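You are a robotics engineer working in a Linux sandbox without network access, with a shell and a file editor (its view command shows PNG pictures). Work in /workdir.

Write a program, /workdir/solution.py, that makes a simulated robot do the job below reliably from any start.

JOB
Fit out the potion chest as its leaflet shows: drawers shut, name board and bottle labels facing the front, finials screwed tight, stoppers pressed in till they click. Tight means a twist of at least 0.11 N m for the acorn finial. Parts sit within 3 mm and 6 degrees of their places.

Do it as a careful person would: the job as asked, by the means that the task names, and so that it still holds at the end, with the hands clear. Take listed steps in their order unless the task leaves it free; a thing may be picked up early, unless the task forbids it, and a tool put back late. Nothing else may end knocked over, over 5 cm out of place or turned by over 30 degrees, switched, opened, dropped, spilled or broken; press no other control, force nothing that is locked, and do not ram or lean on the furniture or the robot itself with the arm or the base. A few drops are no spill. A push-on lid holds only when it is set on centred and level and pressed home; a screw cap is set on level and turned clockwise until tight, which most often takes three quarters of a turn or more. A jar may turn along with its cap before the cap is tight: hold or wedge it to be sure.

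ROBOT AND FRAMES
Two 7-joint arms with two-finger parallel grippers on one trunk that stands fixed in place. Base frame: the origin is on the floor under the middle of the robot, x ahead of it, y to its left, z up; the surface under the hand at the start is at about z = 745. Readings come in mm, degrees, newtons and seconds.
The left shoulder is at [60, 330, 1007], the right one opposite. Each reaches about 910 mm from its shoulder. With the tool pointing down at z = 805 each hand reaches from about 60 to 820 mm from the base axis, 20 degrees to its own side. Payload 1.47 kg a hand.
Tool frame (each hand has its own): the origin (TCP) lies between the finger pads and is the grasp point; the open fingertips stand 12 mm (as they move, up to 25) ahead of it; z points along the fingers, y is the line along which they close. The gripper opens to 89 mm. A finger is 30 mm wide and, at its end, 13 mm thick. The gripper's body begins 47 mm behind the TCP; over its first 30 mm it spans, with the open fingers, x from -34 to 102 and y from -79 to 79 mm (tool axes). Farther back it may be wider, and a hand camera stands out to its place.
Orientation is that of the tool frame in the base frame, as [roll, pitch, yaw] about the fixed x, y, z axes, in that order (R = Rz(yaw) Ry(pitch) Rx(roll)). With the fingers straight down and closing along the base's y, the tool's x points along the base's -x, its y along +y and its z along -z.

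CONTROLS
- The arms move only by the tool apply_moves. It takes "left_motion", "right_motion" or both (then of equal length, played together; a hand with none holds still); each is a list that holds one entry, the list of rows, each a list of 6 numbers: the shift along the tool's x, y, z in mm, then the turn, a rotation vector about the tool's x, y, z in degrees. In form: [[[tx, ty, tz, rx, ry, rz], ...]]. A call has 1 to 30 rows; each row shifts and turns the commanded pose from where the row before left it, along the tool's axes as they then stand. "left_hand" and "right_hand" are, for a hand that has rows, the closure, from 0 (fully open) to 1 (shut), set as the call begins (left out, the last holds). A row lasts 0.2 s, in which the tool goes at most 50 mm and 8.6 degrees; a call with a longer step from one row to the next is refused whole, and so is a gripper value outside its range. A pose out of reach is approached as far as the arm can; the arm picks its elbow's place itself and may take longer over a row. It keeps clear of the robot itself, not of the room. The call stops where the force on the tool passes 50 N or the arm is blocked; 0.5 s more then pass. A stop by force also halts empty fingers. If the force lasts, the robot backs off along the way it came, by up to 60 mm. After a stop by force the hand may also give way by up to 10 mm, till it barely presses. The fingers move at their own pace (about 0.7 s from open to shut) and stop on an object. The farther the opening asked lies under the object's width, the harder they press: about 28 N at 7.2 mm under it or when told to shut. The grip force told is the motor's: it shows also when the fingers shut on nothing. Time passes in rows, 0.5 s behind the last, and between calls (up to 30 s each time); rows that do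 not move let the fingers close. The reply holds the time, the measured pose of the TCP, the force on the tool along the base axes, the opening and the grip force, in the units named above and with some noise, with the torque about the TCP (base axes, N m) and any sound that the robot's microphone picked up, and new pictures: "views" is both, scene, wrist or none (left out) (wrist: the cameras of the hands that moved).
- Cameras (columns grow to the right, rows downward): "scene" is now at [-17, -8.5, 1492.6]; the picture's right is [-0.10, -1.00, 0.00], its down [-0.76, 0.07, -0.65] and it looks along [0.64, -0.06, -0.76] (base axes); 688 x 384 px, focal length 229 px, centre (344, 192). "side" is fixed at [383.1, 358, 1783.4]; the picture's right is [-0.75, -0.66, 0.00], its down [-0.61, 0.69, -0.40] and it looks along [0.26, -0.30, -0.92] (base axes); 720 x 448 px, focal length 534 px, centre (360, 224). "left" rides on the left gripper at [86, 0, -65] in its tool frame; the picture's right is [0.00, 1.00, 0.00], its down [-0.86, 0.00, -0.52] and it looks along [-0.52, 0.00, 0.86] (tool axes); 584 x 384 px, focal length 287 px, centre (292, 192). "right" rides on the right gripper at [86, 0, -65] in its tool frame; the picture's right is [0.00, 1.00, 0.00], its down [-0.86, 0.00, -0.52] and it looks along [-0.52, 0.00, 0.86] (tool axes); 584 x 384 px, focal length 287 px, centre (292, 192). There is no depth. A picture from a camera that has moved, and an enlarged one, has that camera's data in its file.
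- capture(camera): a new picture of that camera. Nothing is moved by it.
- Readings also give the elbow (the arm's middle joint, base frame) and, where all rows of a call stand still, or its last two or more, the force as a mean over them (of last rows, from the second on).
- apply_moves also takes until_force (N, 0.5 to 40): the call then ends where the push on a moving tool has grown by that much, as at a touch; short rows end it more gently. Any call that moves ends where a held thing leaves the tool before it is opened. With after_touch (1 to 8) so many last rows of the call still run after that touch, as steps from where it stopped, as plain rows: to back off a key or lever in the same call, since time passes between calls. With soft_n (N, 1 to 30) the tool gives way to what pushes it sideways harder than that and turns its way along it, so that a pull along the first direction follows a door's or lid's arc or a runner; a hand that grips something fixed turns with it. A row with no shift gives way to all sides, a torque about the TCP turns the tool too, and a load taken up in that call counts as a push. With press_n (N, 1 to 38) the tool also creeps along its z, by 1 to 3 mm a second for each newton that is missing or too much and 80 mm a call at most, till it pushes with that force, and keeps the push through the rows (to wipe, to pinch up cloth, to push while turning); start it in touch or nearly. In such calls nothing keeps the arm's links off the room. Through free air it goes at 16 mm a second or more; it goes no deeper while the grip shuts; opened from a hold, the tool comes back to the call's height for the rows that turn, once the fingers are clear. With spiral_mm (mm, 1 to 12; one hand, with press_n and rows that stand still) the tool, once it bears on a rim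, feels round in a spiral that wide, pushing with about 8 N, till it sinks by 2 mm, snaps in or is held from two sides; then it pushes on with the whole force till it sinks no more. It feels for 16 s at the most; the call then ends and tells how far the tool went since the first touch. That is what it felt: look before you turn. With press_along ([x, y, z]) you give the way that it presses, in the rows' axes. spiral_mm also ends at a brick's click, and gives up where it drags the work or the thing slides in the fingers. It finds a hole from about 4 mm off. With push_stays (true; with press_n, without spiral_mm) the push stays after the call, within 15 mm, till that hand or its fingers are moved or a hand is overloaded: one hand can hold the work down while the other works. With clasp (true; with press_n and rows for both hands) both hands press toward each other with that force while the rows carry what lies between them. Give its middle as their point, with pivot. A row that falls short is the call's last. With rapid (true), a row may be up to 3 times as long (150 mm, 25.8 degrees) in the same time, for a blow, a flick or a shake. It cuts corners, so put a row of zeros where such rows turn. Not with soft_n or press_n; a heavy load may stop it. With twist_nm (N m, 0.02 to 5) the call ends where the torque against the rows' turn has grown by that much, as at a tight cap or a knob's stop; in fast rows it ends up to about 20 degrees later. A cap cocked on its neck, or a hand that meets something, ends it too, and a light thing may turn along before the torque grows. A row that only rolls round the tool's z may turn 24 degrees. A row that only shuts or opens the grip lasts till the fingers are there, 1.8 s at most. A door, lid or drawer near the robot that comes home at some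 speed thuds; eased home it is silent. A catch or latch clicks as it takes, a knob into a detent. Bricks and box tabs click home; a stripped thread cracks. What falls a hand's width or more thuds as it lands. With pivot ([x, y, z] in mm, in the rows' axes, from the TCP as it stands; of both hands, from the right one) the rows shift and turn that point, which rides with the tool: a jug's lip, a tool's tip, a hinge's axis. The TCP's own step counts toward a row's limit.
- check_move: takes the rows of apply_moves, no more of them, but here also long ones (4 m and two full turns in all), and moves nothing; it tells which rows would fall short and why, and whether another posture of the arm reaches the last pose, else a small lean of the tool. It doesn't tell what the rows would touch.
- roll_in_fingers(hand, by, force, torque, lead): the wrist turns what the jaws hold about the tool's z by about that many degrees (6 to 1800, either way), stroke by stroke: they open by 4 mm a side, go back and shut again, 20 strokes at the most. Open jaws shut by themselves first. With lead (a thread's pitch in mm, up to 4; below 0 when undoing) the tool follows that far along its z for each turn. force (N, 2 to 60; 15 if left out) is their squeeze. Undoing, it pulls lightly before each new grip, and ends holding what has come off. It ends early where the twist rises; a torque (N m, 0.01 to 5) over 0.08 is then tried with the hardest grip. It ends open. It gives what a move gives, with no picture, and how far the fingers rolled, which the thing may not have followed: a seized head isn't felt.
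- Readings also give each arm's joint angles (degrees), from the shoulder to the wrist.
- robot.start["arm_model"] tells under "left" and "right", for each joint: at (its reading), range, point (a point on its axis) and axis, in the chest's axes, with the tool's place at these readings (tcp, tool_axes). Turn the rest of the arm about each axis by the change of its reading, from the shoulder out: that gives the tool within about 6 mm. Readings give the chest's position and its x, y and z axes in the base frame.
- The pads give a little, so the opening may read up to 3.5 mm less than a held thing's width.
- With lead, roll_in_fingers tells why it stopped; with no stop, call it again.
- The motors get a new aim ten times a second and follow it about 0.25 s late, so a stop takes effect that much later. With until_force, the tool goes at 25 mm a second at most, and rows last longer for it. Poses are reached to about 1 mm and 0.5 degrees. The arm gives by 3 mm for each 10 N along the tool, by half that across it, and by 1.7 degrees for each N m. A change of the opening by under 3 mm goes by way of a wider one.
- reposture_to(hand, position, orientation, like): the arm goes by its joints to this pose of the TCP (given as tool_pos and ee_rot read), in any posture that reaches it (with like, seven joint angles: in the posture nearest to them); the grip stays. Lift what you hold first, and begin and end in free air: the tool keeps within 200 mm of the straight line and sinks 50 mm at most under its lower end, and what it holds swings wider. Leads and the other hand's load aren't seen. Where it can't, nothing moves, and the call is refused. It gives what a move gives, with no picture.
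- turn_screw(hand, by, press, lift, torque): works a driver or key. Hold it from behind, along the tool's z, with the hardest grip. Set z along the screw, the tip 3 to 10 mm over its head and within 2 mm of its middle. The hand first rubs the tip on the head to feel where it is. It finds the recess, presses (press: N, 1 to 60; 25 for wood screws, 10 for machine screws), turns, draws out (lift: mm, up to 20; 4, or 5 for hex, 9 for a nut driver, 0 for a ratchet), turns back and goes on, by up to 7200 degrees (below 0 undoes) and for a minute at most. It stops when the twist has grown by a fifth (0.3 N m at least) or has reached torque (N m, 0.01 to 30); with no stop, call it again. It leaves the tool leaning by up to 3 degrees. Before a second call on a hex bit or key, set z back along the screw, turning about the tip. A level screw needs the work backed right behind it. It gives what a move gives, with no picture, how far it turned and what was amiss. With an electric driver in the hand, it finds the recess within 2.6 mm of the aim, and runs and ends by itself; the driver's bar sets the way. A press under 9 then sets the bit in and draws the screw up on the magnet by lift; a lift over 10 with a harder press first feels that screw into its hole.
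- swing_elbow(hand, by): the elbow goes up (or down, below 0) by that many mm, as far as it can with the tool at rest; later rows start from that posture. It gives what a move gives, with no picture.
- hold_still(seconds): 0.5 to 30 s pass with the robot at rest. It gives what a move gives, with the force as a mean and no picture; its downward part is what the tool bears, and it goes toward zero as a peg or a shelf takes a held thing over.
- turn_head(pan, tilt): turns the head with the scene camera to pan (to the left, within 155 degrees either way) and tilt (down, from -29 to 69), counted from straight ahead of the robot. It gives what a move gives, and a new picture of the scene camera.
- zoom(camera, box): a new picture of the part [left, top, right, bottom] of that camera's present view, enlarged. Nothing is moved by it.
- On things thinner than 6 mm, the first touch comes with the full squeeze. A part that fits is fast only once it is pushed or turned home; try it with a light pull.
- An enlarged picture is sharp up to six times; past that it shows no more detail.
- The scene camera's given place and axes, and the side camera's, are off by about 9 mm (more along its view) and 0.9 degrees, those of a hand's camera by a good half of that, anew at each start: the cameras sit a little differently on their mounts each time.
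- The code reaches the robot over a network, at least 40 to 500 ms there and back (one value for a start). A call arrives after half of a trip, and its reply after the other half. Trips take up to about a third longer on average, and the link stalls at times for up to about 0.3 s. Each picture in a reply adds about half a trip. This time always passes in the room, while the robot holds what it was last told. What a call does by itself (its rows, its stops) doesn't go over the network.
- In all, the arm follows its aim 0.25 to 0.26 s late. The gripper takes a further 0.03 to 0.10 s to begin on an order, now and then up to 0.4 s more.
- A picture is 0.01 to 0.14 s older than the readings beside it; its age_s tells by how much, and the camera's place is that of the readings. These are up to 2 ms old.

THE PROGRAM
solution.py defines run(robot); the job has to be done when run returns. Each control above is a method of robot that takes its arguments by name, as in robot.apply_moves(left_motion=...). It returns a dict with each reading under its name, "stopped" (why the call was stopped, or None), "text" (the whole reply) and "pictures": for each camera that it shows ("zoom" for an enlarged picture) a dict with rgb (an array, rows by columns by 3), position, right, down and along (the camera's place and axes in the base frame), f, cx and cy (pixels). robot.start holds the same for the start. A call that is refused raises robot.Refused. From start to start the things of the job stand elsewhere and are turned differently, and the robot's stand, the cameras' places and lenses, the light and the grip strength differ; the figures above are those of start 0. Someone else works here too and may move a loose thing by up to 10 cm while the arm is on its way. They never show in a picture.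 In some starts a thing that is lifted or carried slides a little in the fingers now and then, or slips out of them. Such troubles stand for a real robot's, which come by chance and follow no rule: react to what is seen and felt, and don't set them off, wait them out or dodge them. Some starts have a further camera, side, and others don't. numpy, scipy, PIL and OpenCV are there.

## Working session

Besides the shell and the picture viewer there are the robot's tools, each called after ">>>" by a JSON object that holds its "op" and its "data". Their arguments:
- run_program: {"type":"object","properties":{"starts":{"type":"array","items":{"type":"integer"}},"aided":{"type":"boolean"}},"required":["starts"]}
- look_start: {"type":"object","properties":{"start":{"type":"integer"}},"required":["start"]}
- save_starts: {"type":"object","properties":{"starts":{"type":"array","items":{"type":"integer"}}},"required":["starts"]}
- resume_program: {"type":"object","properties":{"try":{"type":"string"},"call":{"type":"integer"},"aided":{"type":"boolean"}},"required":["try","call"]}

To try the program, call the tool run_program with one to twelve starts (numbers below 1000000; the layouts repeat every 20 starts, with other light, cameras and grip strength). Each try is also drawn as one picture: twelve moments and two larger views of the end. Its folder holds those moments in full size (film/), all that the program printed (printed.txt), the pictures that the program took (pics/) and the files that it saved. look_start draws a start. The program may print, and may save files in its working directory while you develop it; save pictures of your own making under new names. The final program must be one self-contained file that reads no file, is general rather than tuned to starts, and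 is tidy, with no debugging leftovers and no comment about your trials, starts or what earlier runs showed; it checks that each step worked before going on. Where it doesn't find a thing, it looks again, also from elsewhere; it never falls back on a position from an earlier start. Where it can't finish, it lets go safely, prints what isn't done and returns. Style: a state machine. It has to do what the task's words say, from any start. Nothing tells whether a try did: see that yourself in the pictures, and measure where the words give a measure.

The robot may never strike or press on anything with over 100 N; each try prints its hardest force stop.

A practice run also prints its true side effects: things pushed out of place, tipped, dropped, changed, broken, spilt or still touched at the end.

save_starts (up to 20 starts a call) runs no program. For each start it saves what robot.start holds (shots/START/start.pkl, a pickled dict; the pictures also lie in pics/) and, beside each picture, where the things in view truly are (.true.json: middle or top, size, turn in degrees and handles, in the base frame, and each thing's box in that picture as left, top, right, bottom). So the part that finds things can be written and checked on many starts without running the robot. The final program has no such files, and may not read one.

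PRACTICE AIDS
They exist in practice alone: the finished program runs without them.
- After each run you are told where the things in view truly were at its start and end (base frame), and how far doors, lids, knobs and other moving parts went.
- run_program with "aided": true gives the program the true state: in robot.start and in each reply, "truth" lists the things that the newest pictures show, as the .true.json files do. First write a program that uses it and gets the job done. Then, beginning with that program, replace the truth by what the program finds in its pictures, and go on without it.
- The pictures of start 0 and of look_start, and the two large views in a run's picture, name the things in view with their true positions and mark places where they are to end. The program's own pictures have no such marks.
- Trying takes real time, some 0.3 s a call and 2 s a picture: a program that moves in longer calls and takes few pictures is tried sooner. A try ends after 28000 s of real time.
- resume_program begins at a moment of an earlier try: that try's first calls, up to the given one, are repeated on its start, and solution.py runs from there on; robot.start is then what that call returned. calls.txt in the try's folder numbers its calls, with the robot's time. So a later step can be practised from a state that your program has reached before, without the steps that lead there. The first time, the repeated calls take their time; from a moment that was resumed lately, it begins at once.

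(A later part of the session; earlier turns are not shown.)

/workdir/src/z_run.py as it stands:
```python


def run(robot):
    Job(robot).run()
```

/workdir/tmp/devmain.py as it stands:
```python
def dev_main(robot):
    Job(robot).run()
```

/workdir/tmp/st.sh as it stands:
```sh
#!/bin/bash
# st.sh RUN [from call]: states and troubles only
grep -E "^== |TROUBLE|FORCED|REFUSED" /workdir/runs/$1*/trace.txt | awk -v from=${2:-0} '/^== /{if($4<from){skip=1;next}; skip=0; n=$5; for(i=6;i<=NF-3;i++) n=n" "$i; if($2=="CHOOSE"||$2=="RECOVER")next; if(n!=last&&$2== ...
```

>>> {"op": "run_program", "data": {"starts": [258,246,250,253,254,259], "aided": true}}

```text
start 258: the program ran to its end; ended at 1568 s after 645 calls; force stops 0; side effects: none; picture: runs/048_start258/film.png
truly, at the start (base frame, mm): potion chest middle [622.0, -79.0, 854.0], turned 161.0 degrees; pink chest drawer middle [428.0, 199.0, 773.0], turned -91.0 degrees; cream chest drawer middle [428.0, 104.0, 773.0], turned -91.0 degrees; blue chest drawer middle [429.0, 294.0, 773.0], turned -91.0 degrees; potions name board middle [661.0, 192.0, 783.0], turned -91.0 degrees; purple potion bottle middle [561.0, 223.0, 789.0], turned -66.0 degrees; teal potion bottle middle [586.0, 153.0, 789.0], turned -121.0 degrees; orange potion bottle middle [587.0, 293.0, 789.0], turned -106.0 degrees; red potion bottle middle [520.0, 143.0, 789.0], turned -71.0 degrees; acorn finial middle [575.0, 57.0, 770.0], turned -147.0 degrees; acorn finial middle [644.0, 62.0, 770.0], turned 86.0 degrees; cork stopper middle [389.0, -5.0, 770.0], turned 89.0 degrees; cork stopper middle [389.0, -65.0, 770.0], turned 89.0 degrees; cork stopper middle [388.0, -125.0, 770.0], turned 89.0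 degrees; cork stopper middle [387.0, -185.0, 770.0], turned 89.0 degrees; chest project board middle [525.0, 43.0, 755.0], turned -91.0 degrees
truly, at the end (base frame, mm): potion chest middle [582.0, -117.0, 854.0], turned -92.0 degrees; pink chest drawer middle [576.0, -51.0, 789.0], turned -92.0 degrees; cream chest drawer middle [574.0, -117.0, 789.0], turned -92.0 degrees; blue chest drawer middle [571.0, -183.0, 789.0], turned -92.0 degrees; potions name board middle [620.0, -119.0, 931.0], turned -92.0 degrees; purple potion bottle middle [570.0, -42.0, 853.0], turned -92.0 degrees; teal potion bottle middle [569.0, -92.0, 853.0], turned -91.0 degrees; orange potion bottle middle [567.0, -141.0, 853.0], turned -90.0 degrees; red potion bottle middle [566.0, -192.0, 853.0], turned -92.0 degrees; acorn finial middle [623.0, -21.0, 961.0], turned -145.0 degrees; acorn finial middle [617.0, -216.0, 961.0], turned 79.0 degrees; cork stopper middle [566.0, -192.0, 892.0], turned -3.0 degrees; cork stopper middle [570.0, -42.0, 892.0], turned -163.0 degrees; cork stopper middle [569.0, -92.0, 892.0], turned -159.0 degrees; cork stopper middle [567.0, -141.0, 892.0], turned -129.0 degrees; folded green t-shirt middle [507.0, 506.0, 776.0], turned -89.0 degrees
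grasp: the fingers met something on their way down to the cream drawer
align: forced drop of red bottle
align: forced drop of purple bottle's stopper
the chest is fitted out
real 1504 cpu 168 sim 1568 calls 645

start 246: the program ran to its end; ended at 1482 s after 614 calls; force stops 0; side effects: none; picture: runs/048_start246/film.png
truly, at the start (base frame, mm): potion chest middle [580.0, -139.0, 854.0], turned 5.0 degrees; pink chest drawer middle [369.0, 165.0, 773.0], turned -90.0 degrees; cream chest drawer middle [369.0, 70.0, 773.0], turned -90.0 degrees; blue chest drawer middle [369.0, 260.0, 773.0], turned -90.0 degrees; potions name board middle [602.0, 160.0, 783.0], turned -90.0 degrees; purple potion bottle middle [495.0, 175.0, 789.0], turned 68.0 degrees; teal potion bottle middle [527.0, 120.0, 789.0], turned -120.0 degrees; orange potion bottle middle [527.0, 260.0, 789.0], turned -105.0 degrees; red potion bottle middle [462.0, 110.0, 789.0], turned -70.0 degrees; acorn finial middle [497.0, 40.0, 770.0], turned 90.0 degrees; acorn finial middle [560.0, 35.0, 770.0], turned -4.0 degrees; cork stopper middle [332.0, -40.0, 770.0], turned 90.0 degrees; cork stopper middle [332.0, -100.0, 770.0], turned 90.0 degrees; cork stopper middle [332.0, -160.0, 770.0], turned 90.0 degrees; cork stopper middle [332.0, -220.0, 770.0], turned 90.0 degrees; chest project board middle [467.0, 10.0, 755.0], turned -90.0 degrees
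truly, at the end (base frame, mm): potion chest middle [428.0, -146.0, 854.0], turned -79.0 degrees; pink chest drawer middle [407.0, -83.0, 789.0], turned -79.0 degrees; cream chest drawer middle [420.0, -148.0, 789.0], turned -79.0 degrees; blue chest drawer middle [432.0, -213.0, 789.0], turned -80.0 degrees; potions name board middle [465.0, -138.0, 931.0], turned -79.0 degrees; purple potion bottle middle [400.0, -75.0, 853.0], turned -79.0 degrees; teal potion bottle middle [409.0, -124.0, 853.0], turned -81.0 degrees; orange potion bottle middle [420.0, -173.0, 853.0], turned -77.0 degrees; red potion bottle middle [428.0, -222.0, 853.0], turned -79.0 degrees; acorn finial middle [448.0, -43.0, 961.0], turned 100.0 degrees; acorn finial middle [484.0, -235.0, 961.0], turned 34.0 degrees; cork stopper middle [400.0, -75.0, 892.0], turned 117.0 degrees; cork stopper middle [409.0, -124.0, 892.0], turned 81.0 degrees; cork stopper middle [420.0, -173.0, 892.0], turned 63.0 degrees; cork stopper middle [428.0, -222.0, 892.0], turned -70.0 degrees; folded green t-shirt middle [457.0, 455.0, 776.0], turned -89.0 degrees
approach: the name board is not where it was
align: forced drop of right finial
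align: the left arm was stopped on its way
the chest is fitted out
real 1459 cpu 152 sim 1482 calls 614

start 250: the program ran to its end; ended at 1599 s after 644 calls; force stops 0; side effects: none; picture: runs/048_start250/film.png
truly, at the start (base frame, mm): potion chest middle [675.0, -92.0, 854.0], turned -92.0 degrees; pink chest drawer middle [482.0, 208.0, 773.0], turned -92.0 degrees; cream chest drawer middle [480.0, 113.0, 773.0], turned -92.0 degrees; blue chest drawer middle [485.0, 303.0, 773.0], turned -92.0 degrees; potions name board middle [715.0, 197.0, 783.0], turned -92.0 degrees; purple potion bottle middle [615.0, 230.0, 789.0], turned -67.0 degrees; teal potion bottle middle [639.0, 159.0, 789.0], turned -122.0 degrees; orange potion bottle middle [656.0, 312.0, 789.0], turned -57.0 degrees; red potion bottle middle [573.0, 151.0, 789.0], turned -72.0 degrees; acorn finial middle [606.0, 80.0, 770.0], turned 88.0 degrees; acorn finial middle [681.0, 78.0, 770.0], turned 88.0 degrees; cork stopper middle [439.0, 4.0, 770.0], turned 88.0 degrees; cork stopper middle [438.0, -56.0, 770.0], turned 88.0 degrees; cork stopper middle [436.0, -116.0, 770.0], turned 88.0 degrees; cork stopper middle [435.0, -176.0, 770.0], turned 88.0 degrees; chest project board middle [576.0, 51.0, 755.0], turned -92.0 degrees
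truly, at the end (base frame, mm): potion chest middle [589.0, -108.0, 854.0], turned -94.0 degrees; pink chest drawer middle [585.0, -41.0, 789.0], turned -94.0 degrees; cream chest drawer middle [580.0, -107.0, 789.0], turned -94.0 degrees; blue chest drawer middle [576.0, -173.0, 789.0], turned -94.0 degrees; potions name board middle [627.0, -110.0, 931.0], turned -94.0 degrees; purple potion bottle middle [579.0, -31.0, 853.0], turned -94.0 degrees; teal potion bottle middle [577.0, -82.0, 853.0], turned -93.0 degrees; orange potion bottle middle [573.0, -132.0, 853.0], turned -96.0 degrees; red potion bottle middle [570.0, -182.0, 853.0], turned -97.0 degrees; acorn finial middle [633.0, -13.0, 961.0], turned 111.0 degrees; acorn finial middle [620.0, -207.0, 961.0], turned -57.0 degrees; cork stopper middle [570.0, -182.0, 892.0], turned 177.0 degrees; cork stopper middle [577.0, -82.0, 892.0], turned -129.0 degrees; cork stopper middle [573.0, -132.0, 892.0], turned -114.0 degrees; cork stopper middle [579.0, -31.0, 892.0], turned -137.0 degrees; folded green t-shirt middle [557.0, 506.0, 776.0], turned -89.0 degrees
align: forced drop of right finial
align: forced drop of purple bottle's stopper
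the chest is fitted out
real 1607 cpu 177 sim 1598 calls 644

start 253: the program ran to its end; ended at 1366 s after 531 calls; force stops 0; side effects: none; picture: runs/048_start253/film.png
truly, at the start (base frame, mm): potion chest middle [574.0, -241.0, 854.0], turned -88.0 degrees; pink chest drawer middle [365.0, 48.0, 773.0], turned -88.0 degrees; cream chest drawer middle [368.0, -47.0, 773.0], turned -88.0 degrees; blue chest drawer middle [362.0, 143.0, 773.0], turned -88.0 degrees; potions name board middle [598.0, 50.0, 783.0], turned -88.0 degrees; purple potion bottle middle [505.0, 92.0, 789.0], turned -20.0 degrees; teal potion bottle middle [524.0, 8.0, 789.0], turned -118.0 degrees; orange potion bottle middle [520.0, 148.0, 789.0], turned -103.0 degrees; red potion bottle middle [459.0, -4.0, 789.0], turned -68.0 degrees; acorn finial middle [492.0, -88.0, 770.0], turned -25.0 degrees; acorn finial middle [571.0, -71.0, 770.0], turned 92.0 degrees; cork stopper middle [333.0, -158.0, 770.0], turned 92.0 degrees; cork stopper middle [335.0, -218.0, 770.0], turned 92.0 degrees; cork stopper middle [336.0, -278.0, 770.0], turned 92.0 degrees; cork stopper middle [338.0, -338.0, 770.0], turned 92.0 degrees; chest project board middle [467.0, -104.0, 755.0], turned -88.0 degrees
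truly, at the end (base frame, mm): potion chest middle [570.0, -241.0, 854.0], turned -91.0 degrees; pink chest drawer middle [563.0, -174.0, 789.0], turned -91.0 degrees; cream chest drawer middle [561.0, -241.0, 789.0], turned -91.0 degrees; blue chest drawer middle [560.0, -307.0, 789.0], turned -91.0 degrees; potions name board middle [608.0, -241.0, 931.0], turned -91.0 degrees; purple potion bottle middle [557.0, -166.0, 853.0], turned -91.0 degrees; teal potion bottle middle [556.0, -216.0, 853.0], turned -92.0 degrees; orange potion bottle middle [555.0, -266.0, 853.0], turned -89.0 degrees; red potion bottle middle [554.0, -317.0, 853.0], turned -91.0 degrees; acorn finial middle [610.0, -145.0, 961.0], turned -64.0 degrees; acorn finial middle [605.0, -339.0, 961.0], turned -57.0 degrees; cork stopper middle [500.0, -151.0, 765.0], turned -81.0 degrees; cork stopper middle [556.0, -216.0, 892.0], turned -130.0 degrees; cork stopper middle [555.0, -266.0, 892.0], turned -112.0 degrees; cork stopper middle [557.0, -166.0, 892.0], turned -95.0 degrees; sign letter a middle [337.0, 547.0, 751.0], turned -70.0 degrees
align: forced drop of red bottle
align: forced drop of purple bottle's stopper
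no way is seen to fit the red bottle's stopper
no way is seen to fit the red bottle's stopper
not done: red bottle's stopper
real 1307 cpu 137 sim 1366 calls 531

start 254: the program ran to its end; ended at 1696 s after 648 calls; force stops 0; side effects: none; picture: runs/048_start254/film.png
truly, at the start (base frame, mm): potion chest middle [520.0, -230.0, 854.0], turned -90.0 degrees; pink chest drawer middle [319.0, 65.0, 773.0], turned -90.0 degrees; cream chest drawer middle [335.0, -34.0, 773.0], turned 157.0 degrees; blue chest drawer middle [319.0, 160.0, 773.0], turned -90.0 degrees; potions name board middle [552.0, 60.0, 783.0], turned -90.0 degrees; purple potion bottle middle [445.0, 93.0, 789.0], turned 165.0 degrees; teal potion bottle middle [477.0, 20.0, 789.0], turned -120.0 degrees; orange potion bottle middle [477.0, 160.0, 789.0], turned -105.0 degrees; red potion bottle middle [422.0, -1.0, 789.0], turned 19.0 degrees; acorn finial middle [447.0, -60.0, 770.0], turned 90.0 degrees; acorn finial middle [513.0, -44.0, 770.0], turned 131.0 degrees; cork stopper middle [282.0, -140.0, 770.0], turned 90.0 degrees; cork stopper middle [282.0, -200.0, 770.0], turned 90.0 degrees; cork stopper middle [282.0, -260.0, 770.0], turned 90.0 degrees; cork stopper middle [282.0, -320.0, 770.0], turned 90.0 degrees; chest project board middle [417.0, -90.0, 755.0], turned -90.0 degrees
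truly, at the end (base frame, mm): potion chest middle [522.0, -230.0, 854.0], turned -90.0 degrees; pink chest drawer middle [513.0, -164.0, 789.0], turned -89.0 degrees; cream chest drawer middle [513.0, -230.0, 789.0], turned -90.0 degrees; blue chest drawer middle [514.0, -296.0, 789.0], turned -90.0 degrees; potions name board middle [560.0, -230.0, 931.0], turned -90.0 degrees; purple potion bottle middle [507.0, -155.0, 853.0], turned -90.0 degrees; teal potion bottle middle [507.0, -205.0, 853.0], turned -90.0 degrees; orange potion bottle middle [507.0, -255.0, 853.0], turned -88.0 degrees; red potion bottle middle [508.0, -306.0, 853.0], turned -91.0 degrees; acorn finial middle [559.0, -132.0, 961.0], turned 77.0 degrees; acorn finial middle [560.0, -327.0, 961.0], turned 112.0 degrees; cork stopper middle [507.0, -155.0, 892.0], turned -162.0 degrees; cork stopper middle [507.0, -205.0, 892.0], turned -128.0 degrees; cork stopper middle [507.0, -255.0, 892.0], turned -140.0 degrees; cork stopper middle [508.0, -306.0, 892.0], turned 95.0 degrees; purple t-shirt middle [431.0, -588.0, 783.0]
align: forced drop of purple bottle
align: forced drop of red bottle's stopper
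the chest is fitted out
real 1616 cpu 157 sim 1696 calls 648

start 259: the program ran to its end; ended at 1428 s after 557 calls; force stops 0; side effects: none; picture: runs/048_start259/film.png
truly, at the start (base frame, mm): potion chest middle [522.0, -202.0, 854.0], turned -89.0 degrees; pink chest drawer middle [315.0, 88.0, 773.0], turned -89.0 degrees; cream chest drawer middle [317.0, -7.0, 773.0], turned -89.0 degrees; blue chest drawer middle [334.0, 191.0, 773.0], turned 4.0 degrees; potions name board middle [547.0, 88.0, 783.0], turned -89.0 degrees; purple potion bottle middle [447.0, 116.0, 789.0], turned -64.0 degrees; teal potion bottle middle [473.0, 47.0, 789.0], turned -119.0 degrees; orange potion bottle middle [478.0, 194.0, 789.0], turned 165.0 degrees; red potion bottle middle [409.0, 35.0, 789.0], turned -69.0 degrees; acorn finial middle [445.0, -34.0, 770.0], turned 91.0 degrees; acorn finial middle [524.0, -42.0, 770.0], turned -89.0 degrees; cork stopper middle [282.0, -118.0, 770.0], turned 91.0 degrees; cork stopper middle [283.0, -178.0, 770.0], turned 91.0 degrees; cork stopper middle [285.0, -238.0, 770.0], turned 91.0 degrees; cork stopper middle [286.0, -298.0, 770.0], turned 91.0 degrees; chest project board middle [416.0, -65.0, 755.0], turned -89.0 degrees
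truly, at the end (base frame, mm): potion chest middle [508.0, -220.0, 854.0], turned -89.0 degrees; pink chest drawer middle [499.0, -154.0, 789.0], turned -89.0 degrees; cream chest drawer middle [500.0, -220.0, 789.0], turned -89.0 degrees; blue chest drawer middle [501.0, -286.0, 789.0], turned -89.0 degrees; potions name board middle [546.0, -219.0, 931.0], turned -89.0 degrees; purple potion bottle middle [493.0, -145.0, 853.0], turned -89.0 degrees; teal potion bottle middle [494.0, -195.0, 853.0], turned -90.0 degrees; orange potion bottle middle [494.0, -245.0, 853.0], turned -88.0 degrees; red potion bottle middle [495.0, -294.0, 853.0], turned -90.0 degrees; acorn finial middle [545.0, -122.0, 961.0], turned 110.0 degrees; acorn finial middle [548.0, -317.0, 961.0], turned -103.0 degrees; cork stopper middle [493.0, -145.0, 892.0], turned -126.0 degrees; cork stopper middle [494.0, -245.0, 892.0], turned -131.0 degrees; cork stopper middle [495.0, -294.0, 892.0], turned -137.0 degrees; cork stopper middle [494.0, -195.0, 892.0], turned -127.0 degrees; purple t-shirt middle [431.0, -538.0, 783.0]
align: forced drop of orange bottle
align: the purple bottle's stopper slipped out of the fingers
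press: the purple bottle's stopper did not click
the chest is fitted out
real 1364 cpu 133 sim 1428 calls 557
```

```bash
cd /workdir; cat build.sh; ls; ls tmp | head -100; cd tmp; ./st.sh 048_start246 | head -80
```

```text
#!/bin/bash
# build.sh final | dev [main file]
cd /workdir
cat src/[a-y]_*.py > solution.py
if [ "$1" != final ]; then cat tmp/dev.py ${2:-tmp/devmain.py} >> solution.py; else cat src/z_run.py >> solution.py; fi
python -m py_compile solution.py && wc -l solution.py
__pycache__
build.sh
pics
runs
shots
solution.py
src
start0
tmp
a.txt
arm.py
b.txt
ba.py
ba2.py
base.py
dev.py
devmain.py
e1.py
e2.py
e3.py
e_now.py
ed.py
elb.pkl
end043.txt
exp.py
expmain.py
eyes.pkl
f.sh
fail_1_0_10_1.pkl
fail_1_0_10_1.pkl.txt
fail_1_0_11_0.pkl
fail_1_0_11_0.pkl.txt
fail_1_0_11_1.pkl
fail_1_0_11_1.pkl.txt
fail_1_0_11_2.pkl
fail_1_0_11_2.pkl.txt
fail_1_0_12_0.pkl
fail_1_0_12_0.pkl.txt
fail_1_0_9_0.pkl
fail_1_0_9_0.pkl.txt
fail_1_0_9_2.pkl
fail_1_0_9_2.pkl.txt
fail_1_10_11_1.pkl
fail_1_10_11_1.pkl.txt
fail_1_10_13_0.pkl
fail_1_10_13_0.pkl.txt
fail_1_13_0_0.pkl
fail_1_13_0_0.pkl.txt
fail_1_15_0_0.pkl
fail_1_15_0_0.pkl.txt
fail_1_17_6_1.pkl
fail_1_17_6_1.pkl.txt
fall_1_0_11.pkl
fall_1_0_11.pkl.txt
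fall_1_12_5.pkl
fall_1_12_5.pkl.txt
fall_1_12_6.pkl
fall_1_12_6.pkl.txt
fall_1_1_7.pkl
fall_1_1_7.pkl.txt
fall_1_2_11.pkl
fall_1_2_11.pkl.txt
fall_1_4_10.pkl
fall_1_4_10.pkl.txt
fall_1_4_6.pkl
fall_1_4_6.pkl.txt
fall_1_4_7.pkl
fall_1_4_7.pkl.txt
fall_1_5_12.pkl
fall_1_5_12.pkl.txt
fall_1_7_12.pkl
fall_1_7_12.pkl.txt
final_v1.py
fitchest.py
fitcol.py
fitparts.py
force.py
holds.py
lay.py
lib.py
loose.py
m.png
m2.png
mock.py
mont.py
o1.txt
o2.txt
o3.txt
old_pix.pkl
p1.png
pfit.py
pic.png
pic.py
pic1.png
pix_a.pkl
pix_b.pkl
prof
r_cf0.png
r_cf1.png
r_ck0.png
r_cp0.png
r_cp2.png
r_cp3.png
r_ct0.png
r_dr1.png
r_fi0.png
r_leafz0.png
r_leafz1.png
r_leafz2.png
SUR CAL CAL <FORCED false name board> 
[pink drawer] APP60l GRA LIF ALI INS SHU CHE 
[cream drawer] APP104r GRA LIF ALI INS SHU CHE 
[blue drawer] APP143r GRA LIF ALI INS SHU CHE 
[chest] APP181r GRA DRA 
[name board] APP194r <TROUBLE the name board is not where it was> SEA APP205r GRA LIF ALI SLO CHE 
[left finial] APP239l GRA LIF ALI INS SCR CHE 
[right finial] APP268r GRA LIF <FORCED DROP right finial> SEA <FORCED review> REV SEA APP318r GRA LIF ALI INS SCR CHE 
[purple bottle] APP349r APP353l APP358r APP363l GRA LIF ALI INS CHE 
[teal bottle] APP389l GRA LIF ALI INS CHE 
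[orange bottle] APP425r GRA LIF ALI INS CHE 
[red bottle] APP456l GRA LIF ALI INS CHE 
[purple bottle's stopper] APP484l GRA LIF ALI INS PRE CHE 
[teal bottle's stopper] APP519l GRA LIF ALI INS PRE CHE 
[orange bottle's stopper] APP545l GRA LIF ALI INS PRE CHE 
[red bottle's stopper] APP577l GRA LIF ALI INS PRE CHE INS FIN 
```

```bash
cd /workdir; ls runs | tail -12; grep -n "stopped on its way" runs/048_start*/printed.txt; wc -l src/*.py
```

```text
044_start238
045_start238
047_start238
047_start241
047_start242
047_start247
048_start246
048_start250
048_start253
048_start254
048_start258
048_start259
runs/048_start246/printed.txt:3:align: the left arm was stopped on its way
   198 src/a_head.py
    82 src/b_colours.py
   122 src/c_models.py
   253 src/d_vision.py
   211 src/e_hand.py
   169 src/f_parts.py
   242 src/g_scene.py
   109 src/h_paths.py
   287 src/i_plans.py
   618 src/j_job.py
     4 src/z_run.py
  2295 total
```

```bash
cd /workdir/tmp; cat sec.sh; cat st.sh; cat verify.py; cat end043.txt | head -20
```

```text
#!/bin/bash
# sec.sh RUN PATTERN before after [nth] : trace round a line
f=$(ls -d /workdir/runs/$1*)/trace.txt
n=$(grep -n "$2" $f | sed -n "${5:-1}p" | cut -d: -f1)
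sed -n "$((n-$3)),$((n+$4))p" $f | sed 's/  */ /g; s/\[ /[/g; s/stopped in row \([0-9]*\) ([a-z]* hand): /r\1 /; s/; the commanded.*//; s/ apply//; s/ cpu .*//; s/ [0-9]*s / /' | cut -c1-${W:-135}
#!/bin/bash
# st.sh RUN [from call]: states and troubles only
grep -E "^== |TROUBLE|FORCED|REFUSED" /workdir/runs/$1*/trace.txt | awk -v from=${2:-0} '/^== /{if($4<from){skip=1;next}; skip=0; n=$5; for(i=6;i<=NF-3;i++) n=n" "$i; if($2=="CHOOSE"||$2=="RECOVER")next; if(n!=last&&$2=="APPROACH"){printf "\n[%s] ",n; last=n}; printf "%s%s ",substr($2,1,3),($2=="APPROACH"?$4 substr($(NF-2),1,1):""); next} !skip{$1=$1; printf "<%s> ",$0}'; echo
"End truth (x y z yaw), in the order chest, 3 drawers, name board, 4 bottles, 2 finials, 4 corks"
import numpy as np,sys
def check(name,txt):
    a=np.array(txt.split(),float).reshape(15,4);c=a[0];t=np.radians(c[3])
    R=np.array([[np.cos(t),np.sin(t)],[-np.sin(t),np.cos(t)]])
    rel=np.c_[(a[1:,:2]-c[:2])@R.T,a[1:,2]-c[2]]
    want=[(-66.25,-8.5,-65),(0,-8.5,-65),(66.25,-8.5,-65),(0,38,77)]+[(x,-14.2,-1) for x in(-75,-25,25,75)]+[(-97.5,38,107),(97.5,38,107)]+[(x,-14.2,38) for x in(-75,-25,25,75)]
    rel[8:10]=rel[8:10][np.argsort(rel[8:10,0])];rel[10:]=rel[10:][np.argsort(rel[10:,0])]
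    d=np.linalg.norm(rel-want,axis=1);ang=np.abs((a[1:9,3]-c[3]+180)%360-180)
    print(name,'worst mm %.1f (part %d)'%(d.max(),d.argmax()),'worst dz %.0f'%np.abs(rel-want)[:,2].max(),'worst deg %.0f (part %d)'%(ang.max(),ang.argmax()))
for line in open(sys.argv[1]):
    if line.strip(): n,t=line.split(':');check(n,t)
200: 585 -139 854 -89 575 -73 789 -89 576 -139 789 -89 577 -205 789 -89 622 -139 931 -89 569 -65 853 -89 569 -114 853 -89 570 -164 853 -89 572 -214 853 -89 621 -41 961 0 624 -236 961 0 569 -114 892 0 570 -164 892 0 572 -214 892 0 569 -65 892 0
202: 504 -204 854 -92 498 -137 789 -92 495 -203 789 -92 493 -269 789 -92 542 -205 931 -92 493 -128 853 -92 490 -178 853 -92 488 -227 853 -91 486 -278 853 -92 546 -108 961 0 538 -303 961 0 490 -178 892 0 493 -128 892 0 488 -227 892 0 486 -278 892 0
203: 573 -280 854 -89 563 -214 789 -88 565 -280 789 -89 566 -347 789 -89 612 -279 931 -89 557 -205 853 -89 559 -256 853 -90 559 -305 853 -88 561 -355 853 -90 609 -182 961 0 614 -377 961 0 557 -205 892 0 559 -256 892 0 559 -305 892 0 561 -355 892 0
205: 570 -178 854 -89 559 -112 789 -88 561 -178 789 -89 563 -245 789 -89 608 -177 931 -89 553 -104 853 -88 554 -154 853 -90 556 -203 853 -87 557 -253 853 -89 605 -80 961 0 610 -275 961 0 556 -203 892 0 553 -104 892 0 554 -154 892 0 557 -253 892 0
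206: 571 -133 854 -89 562 -67 789 -89 563 -133 789 -89 564 -199 789 -89 610 -133 931 -89 557 -58 853 -93 557 -108 853 -90 557 -157 853 -88 558 -207 853 -89 611 -230 961 0 608 -35 961 0 557 -58 892 0 557 -157 892 0 557 -108 892 0 558 -207 892 0
207: 537 -260 854 -108 549 -194 789 -108 529 -257 789 -108 508 -320 789 -108 573 -272 931 -108 546 -184 853 -109 531 -232 853 -109 516 -278 853 -108 499 -326 853 -109 604 -179 961 0 542 -364 961 0 531 -232 892 0 546 -184 892 0 516 -278 892 0 499 -326 892 0
209: 569 -195 854 -88 559 -129 789 -88 561 -195 789 -88 562 -261 789 -88 608 -194 931 -88 553 -120 853 -89 555 -170 853 -90 556 -220 853 -86 557 -270 853 -89 605 -96 961 0 610 -291 961 0 553 -120 892 0 556 -220 892 0 555 -170 892 0 557 -270 892 0
211: 523 -237 854 -89 513 -171 789 -89 514 -237 789 -89 515 -303 789 -90 561 -236 931 -89 507 -162 853 -89 508 -212 853 -91 509 -262 853 -88 510 -311 853 -91 559 -139 961 0 562 -334 961 0 507 -162 892 0 508 -212 892 0 509 -262 892 0 510 -311 892 0
212: 612 -247 854 -90 603 -180 789 -90 604 -247 789 -90 604 -312 789 -90 650 -246 931 -90 598 -171 853 -90 597 -222 853 -90 598 -271 853 -89 598 -321 853 -90 650 -149 961 0 651 -344 961 0 597 -222 892 0 598 -171 892 0 598 -271 892 0 598 -321 892 0
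214: 521 -227 854 -93 515 -161 789 -93 512 -227 789 -93 509 -293 789 -93 559 -230 931 -93 510 -151 853 -96 507 -202 853 -94 505 -251 853 -91 503 -301 853 -93 563 -131 961 0 554 -326 961 0 510 -151 892 0 507 -202 892 0 505 -251 892 0 503 -301 892 0
215: 623 -204 854 -92 616 -138 789 -92 614 -203 789 -92 613 -269 789 -92 661 -205 931 -92 610 -128 853 -92 610 -179 853 -92 608 -228 853 -91 607 -278 853 -91 664 -107 961 0 658 -302 961 0 610 -128 892 0 610 -179 892 0 608 -228 892 0 607 -278 892 0
218: 581 -117 854 -91 574 -51 789 -91 572 -118 789 -91 571 -183 789 -91 619 -118 931 -91 568 -42 853 -92 567 -92 853 -92 566 -142 853 -90 565 -192 853 -91 617 -215 961 0 621 -21 961 0 567 -92 892 0 568 -42 892 0 566 -142 892 0 565 -192 892 0
```

```bash
cd /workdir; cat runs/048_start246/printed.txt; grep -n -i "stopped" runs/048_start246/trace.txt | grep -v "changed by as much" | cut -c1-220 | head -20; ls runs/048_start246
```

```text
approach: the name board is not where it was
align: forced drop of right finial
align: the left arm was stopped on its way
the chest is fitted out
real 1459 cpu 152 sim 1482 calls 614
33:17 44s apply l [ 409.6 -208.9  778.4] F [-0.9  0.6  0.3] w 0.0 J7 -88.7 3.0 ['stopped in row 12 (left hand): TOUCH; the commanded pose now lies on t']
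46:30 71s apply r [428.9 -28.5 778.3] F [-0.8  0.6 -0.6] w 0.0 J7 -89.5 3.0 ['stopped in row 11 (right hand): TOUCH; the commanded pose now lies on ']
143:99 237s apply r [ 521.  -222.8  800.8] F [0.4 0.3 0.2] w 0.0 J7 -105.0 4.0 ['stopped in row 9 (right hand): TOUCH; the commanded pose now lies on t']
207:138 315s apply r [ 586.  -217.4  802.5] F [ 0.2 -0.5 -0.6] w 0.3 J7 -100.6 4.0 ['stopped in row 8 (right hand): TOUCH; the commanded pose now lies on t']
270:176 394s apply r [ 652.  -212.7  801.3] F [ 0.9 -1.  -0.1] w 0.1 J7 -98.3 4.0 ['stopped in row 9 (right hand): TOUCH; the commanded pose now lies on t']
437:260 571s apply r [470.1 -53.8 980.3] F [2.6 0.  0.5] w 25.0 J7 -26.7 4.0 ['stopped in row 8 (right hand): TOUCH; the commanded pose now lies on t']
441:263 716s roll_ r [470.5 -51.7 974.4] F [-0.2  0.3  0.6] w 37.2 J7 100.4  ['fingers rolled: 684.0', 'strokes: 6', 'stopped: the twist at the wrist rose to the torque asked for']
442:264 728s roll_ r [470.5 -51.7 974.5] F [-1.2  0.6 -0.1] w 37.2 J7 101.8  ['fingers rolled: 1.0', 'strokes: 2', 'stopped: the twist at the wrist rose to the torque asked for']
574:341 870s apply r [ 484.  -234.6  981.5] F [ 0.1 -0.9  0.7] w 26.1 J7 -57.5 4.0 ['stopped in row 8 (right hand): TOUCH; the commanded pose now lies on t']
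579:345 1026s roll_ r [ 482.9 -235.4  975.5] F [ 0.1  0.2 -0.2] w 37.3 J7 -44.5  ['fingers rolled: 2.0', 'strokes: 2', 'stopped: the twist at the wrist rose to the torque asked for']
653:384 1101s apply l [397.4 -75.8 898.5] F [-0.2  0.1  0. ] w 19.4 J7 -105.3 4.0 ['stopped in row 13 (left hand): TOUCH; the commanded pose now lies on t']
715:420 1159s apply r [ 410.1 -124.3  898.9] F [ 0.1  0.5 -0.2] w 19.5 J7 -150.7 4.0 ['stopped in row 13 (right hand): TOUCH; the commanded pose now lies on ']
890:513 1314s apply l [401.  -74.6 916.2] F [-0.6  0.5 -0.1] w 20.7 J7 -99.2 4.0 ['heard: snap', 'stopped in row 11 (left hand): TOUCH; the commanded pose now lies on t']
892:514 1316s apply l [400.9 -74.6 916.2] F [0.6 0.7 0.2] w 20.7 J7 -99.2 8 ['stopped in row 7 (left hand): TOUCH; the commanded pose now lies on th']
947:539 1355s apply l [ 409.7 -123.5  916.6] F [ 0.2 -0.2  1.6] w 20.9 J7 -106.4 4.0 ['heard: snap', 'stopped in row 10 (left hand): TOUCH; the commanded pose now lies on t']
949:540 1357s apply l [ 410.  -123.6  916.5] F [-0.3  0.4  0.5] w 20.9 J7 -106.5 8 ['stopped in row 8 (left hand): TOUCH; the commanded pose now lies on th']
1012:571 1406s apply l [ 419.8 -172.8  915.9] F [-0.9 -0.2  0.8] w 20.3 J7 -103.6 4.0 ['heard: snap', 'stopped in row 11 (left hand): TOUCH; the commanded pose now lies on t']
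1014:572 1409s apply l [ 420.6 -173.   915.9] F [-0.8  1.4  0.2] w 20.3 J7 -103.6 8 ['stopped in row 8 (left hand): TOUCH; the commanded pose now lies on th']
1072:600 1460s apply r [ 429.4 -222.   916.9] F [-0.3 -0.2 -0.4] w 20.6 J7 -154.3 4.0 ['heard: snap', 'stopped in row 10 (right hand): TOUCH; the commanded pose now lies on ']
1074:601 1462s apply r [ 429.6 -222.4  916.9] F [-1.6 -0.1  1.3] w 20.6 J7 -154.3 8 ['stopped in row 6 (right hand): TOUCH; the commanded pose now lies on t']
calls.txt
film
film.png
log.pkl
pics
printed.txt
solution.py
states.pkl
trace.txt
```

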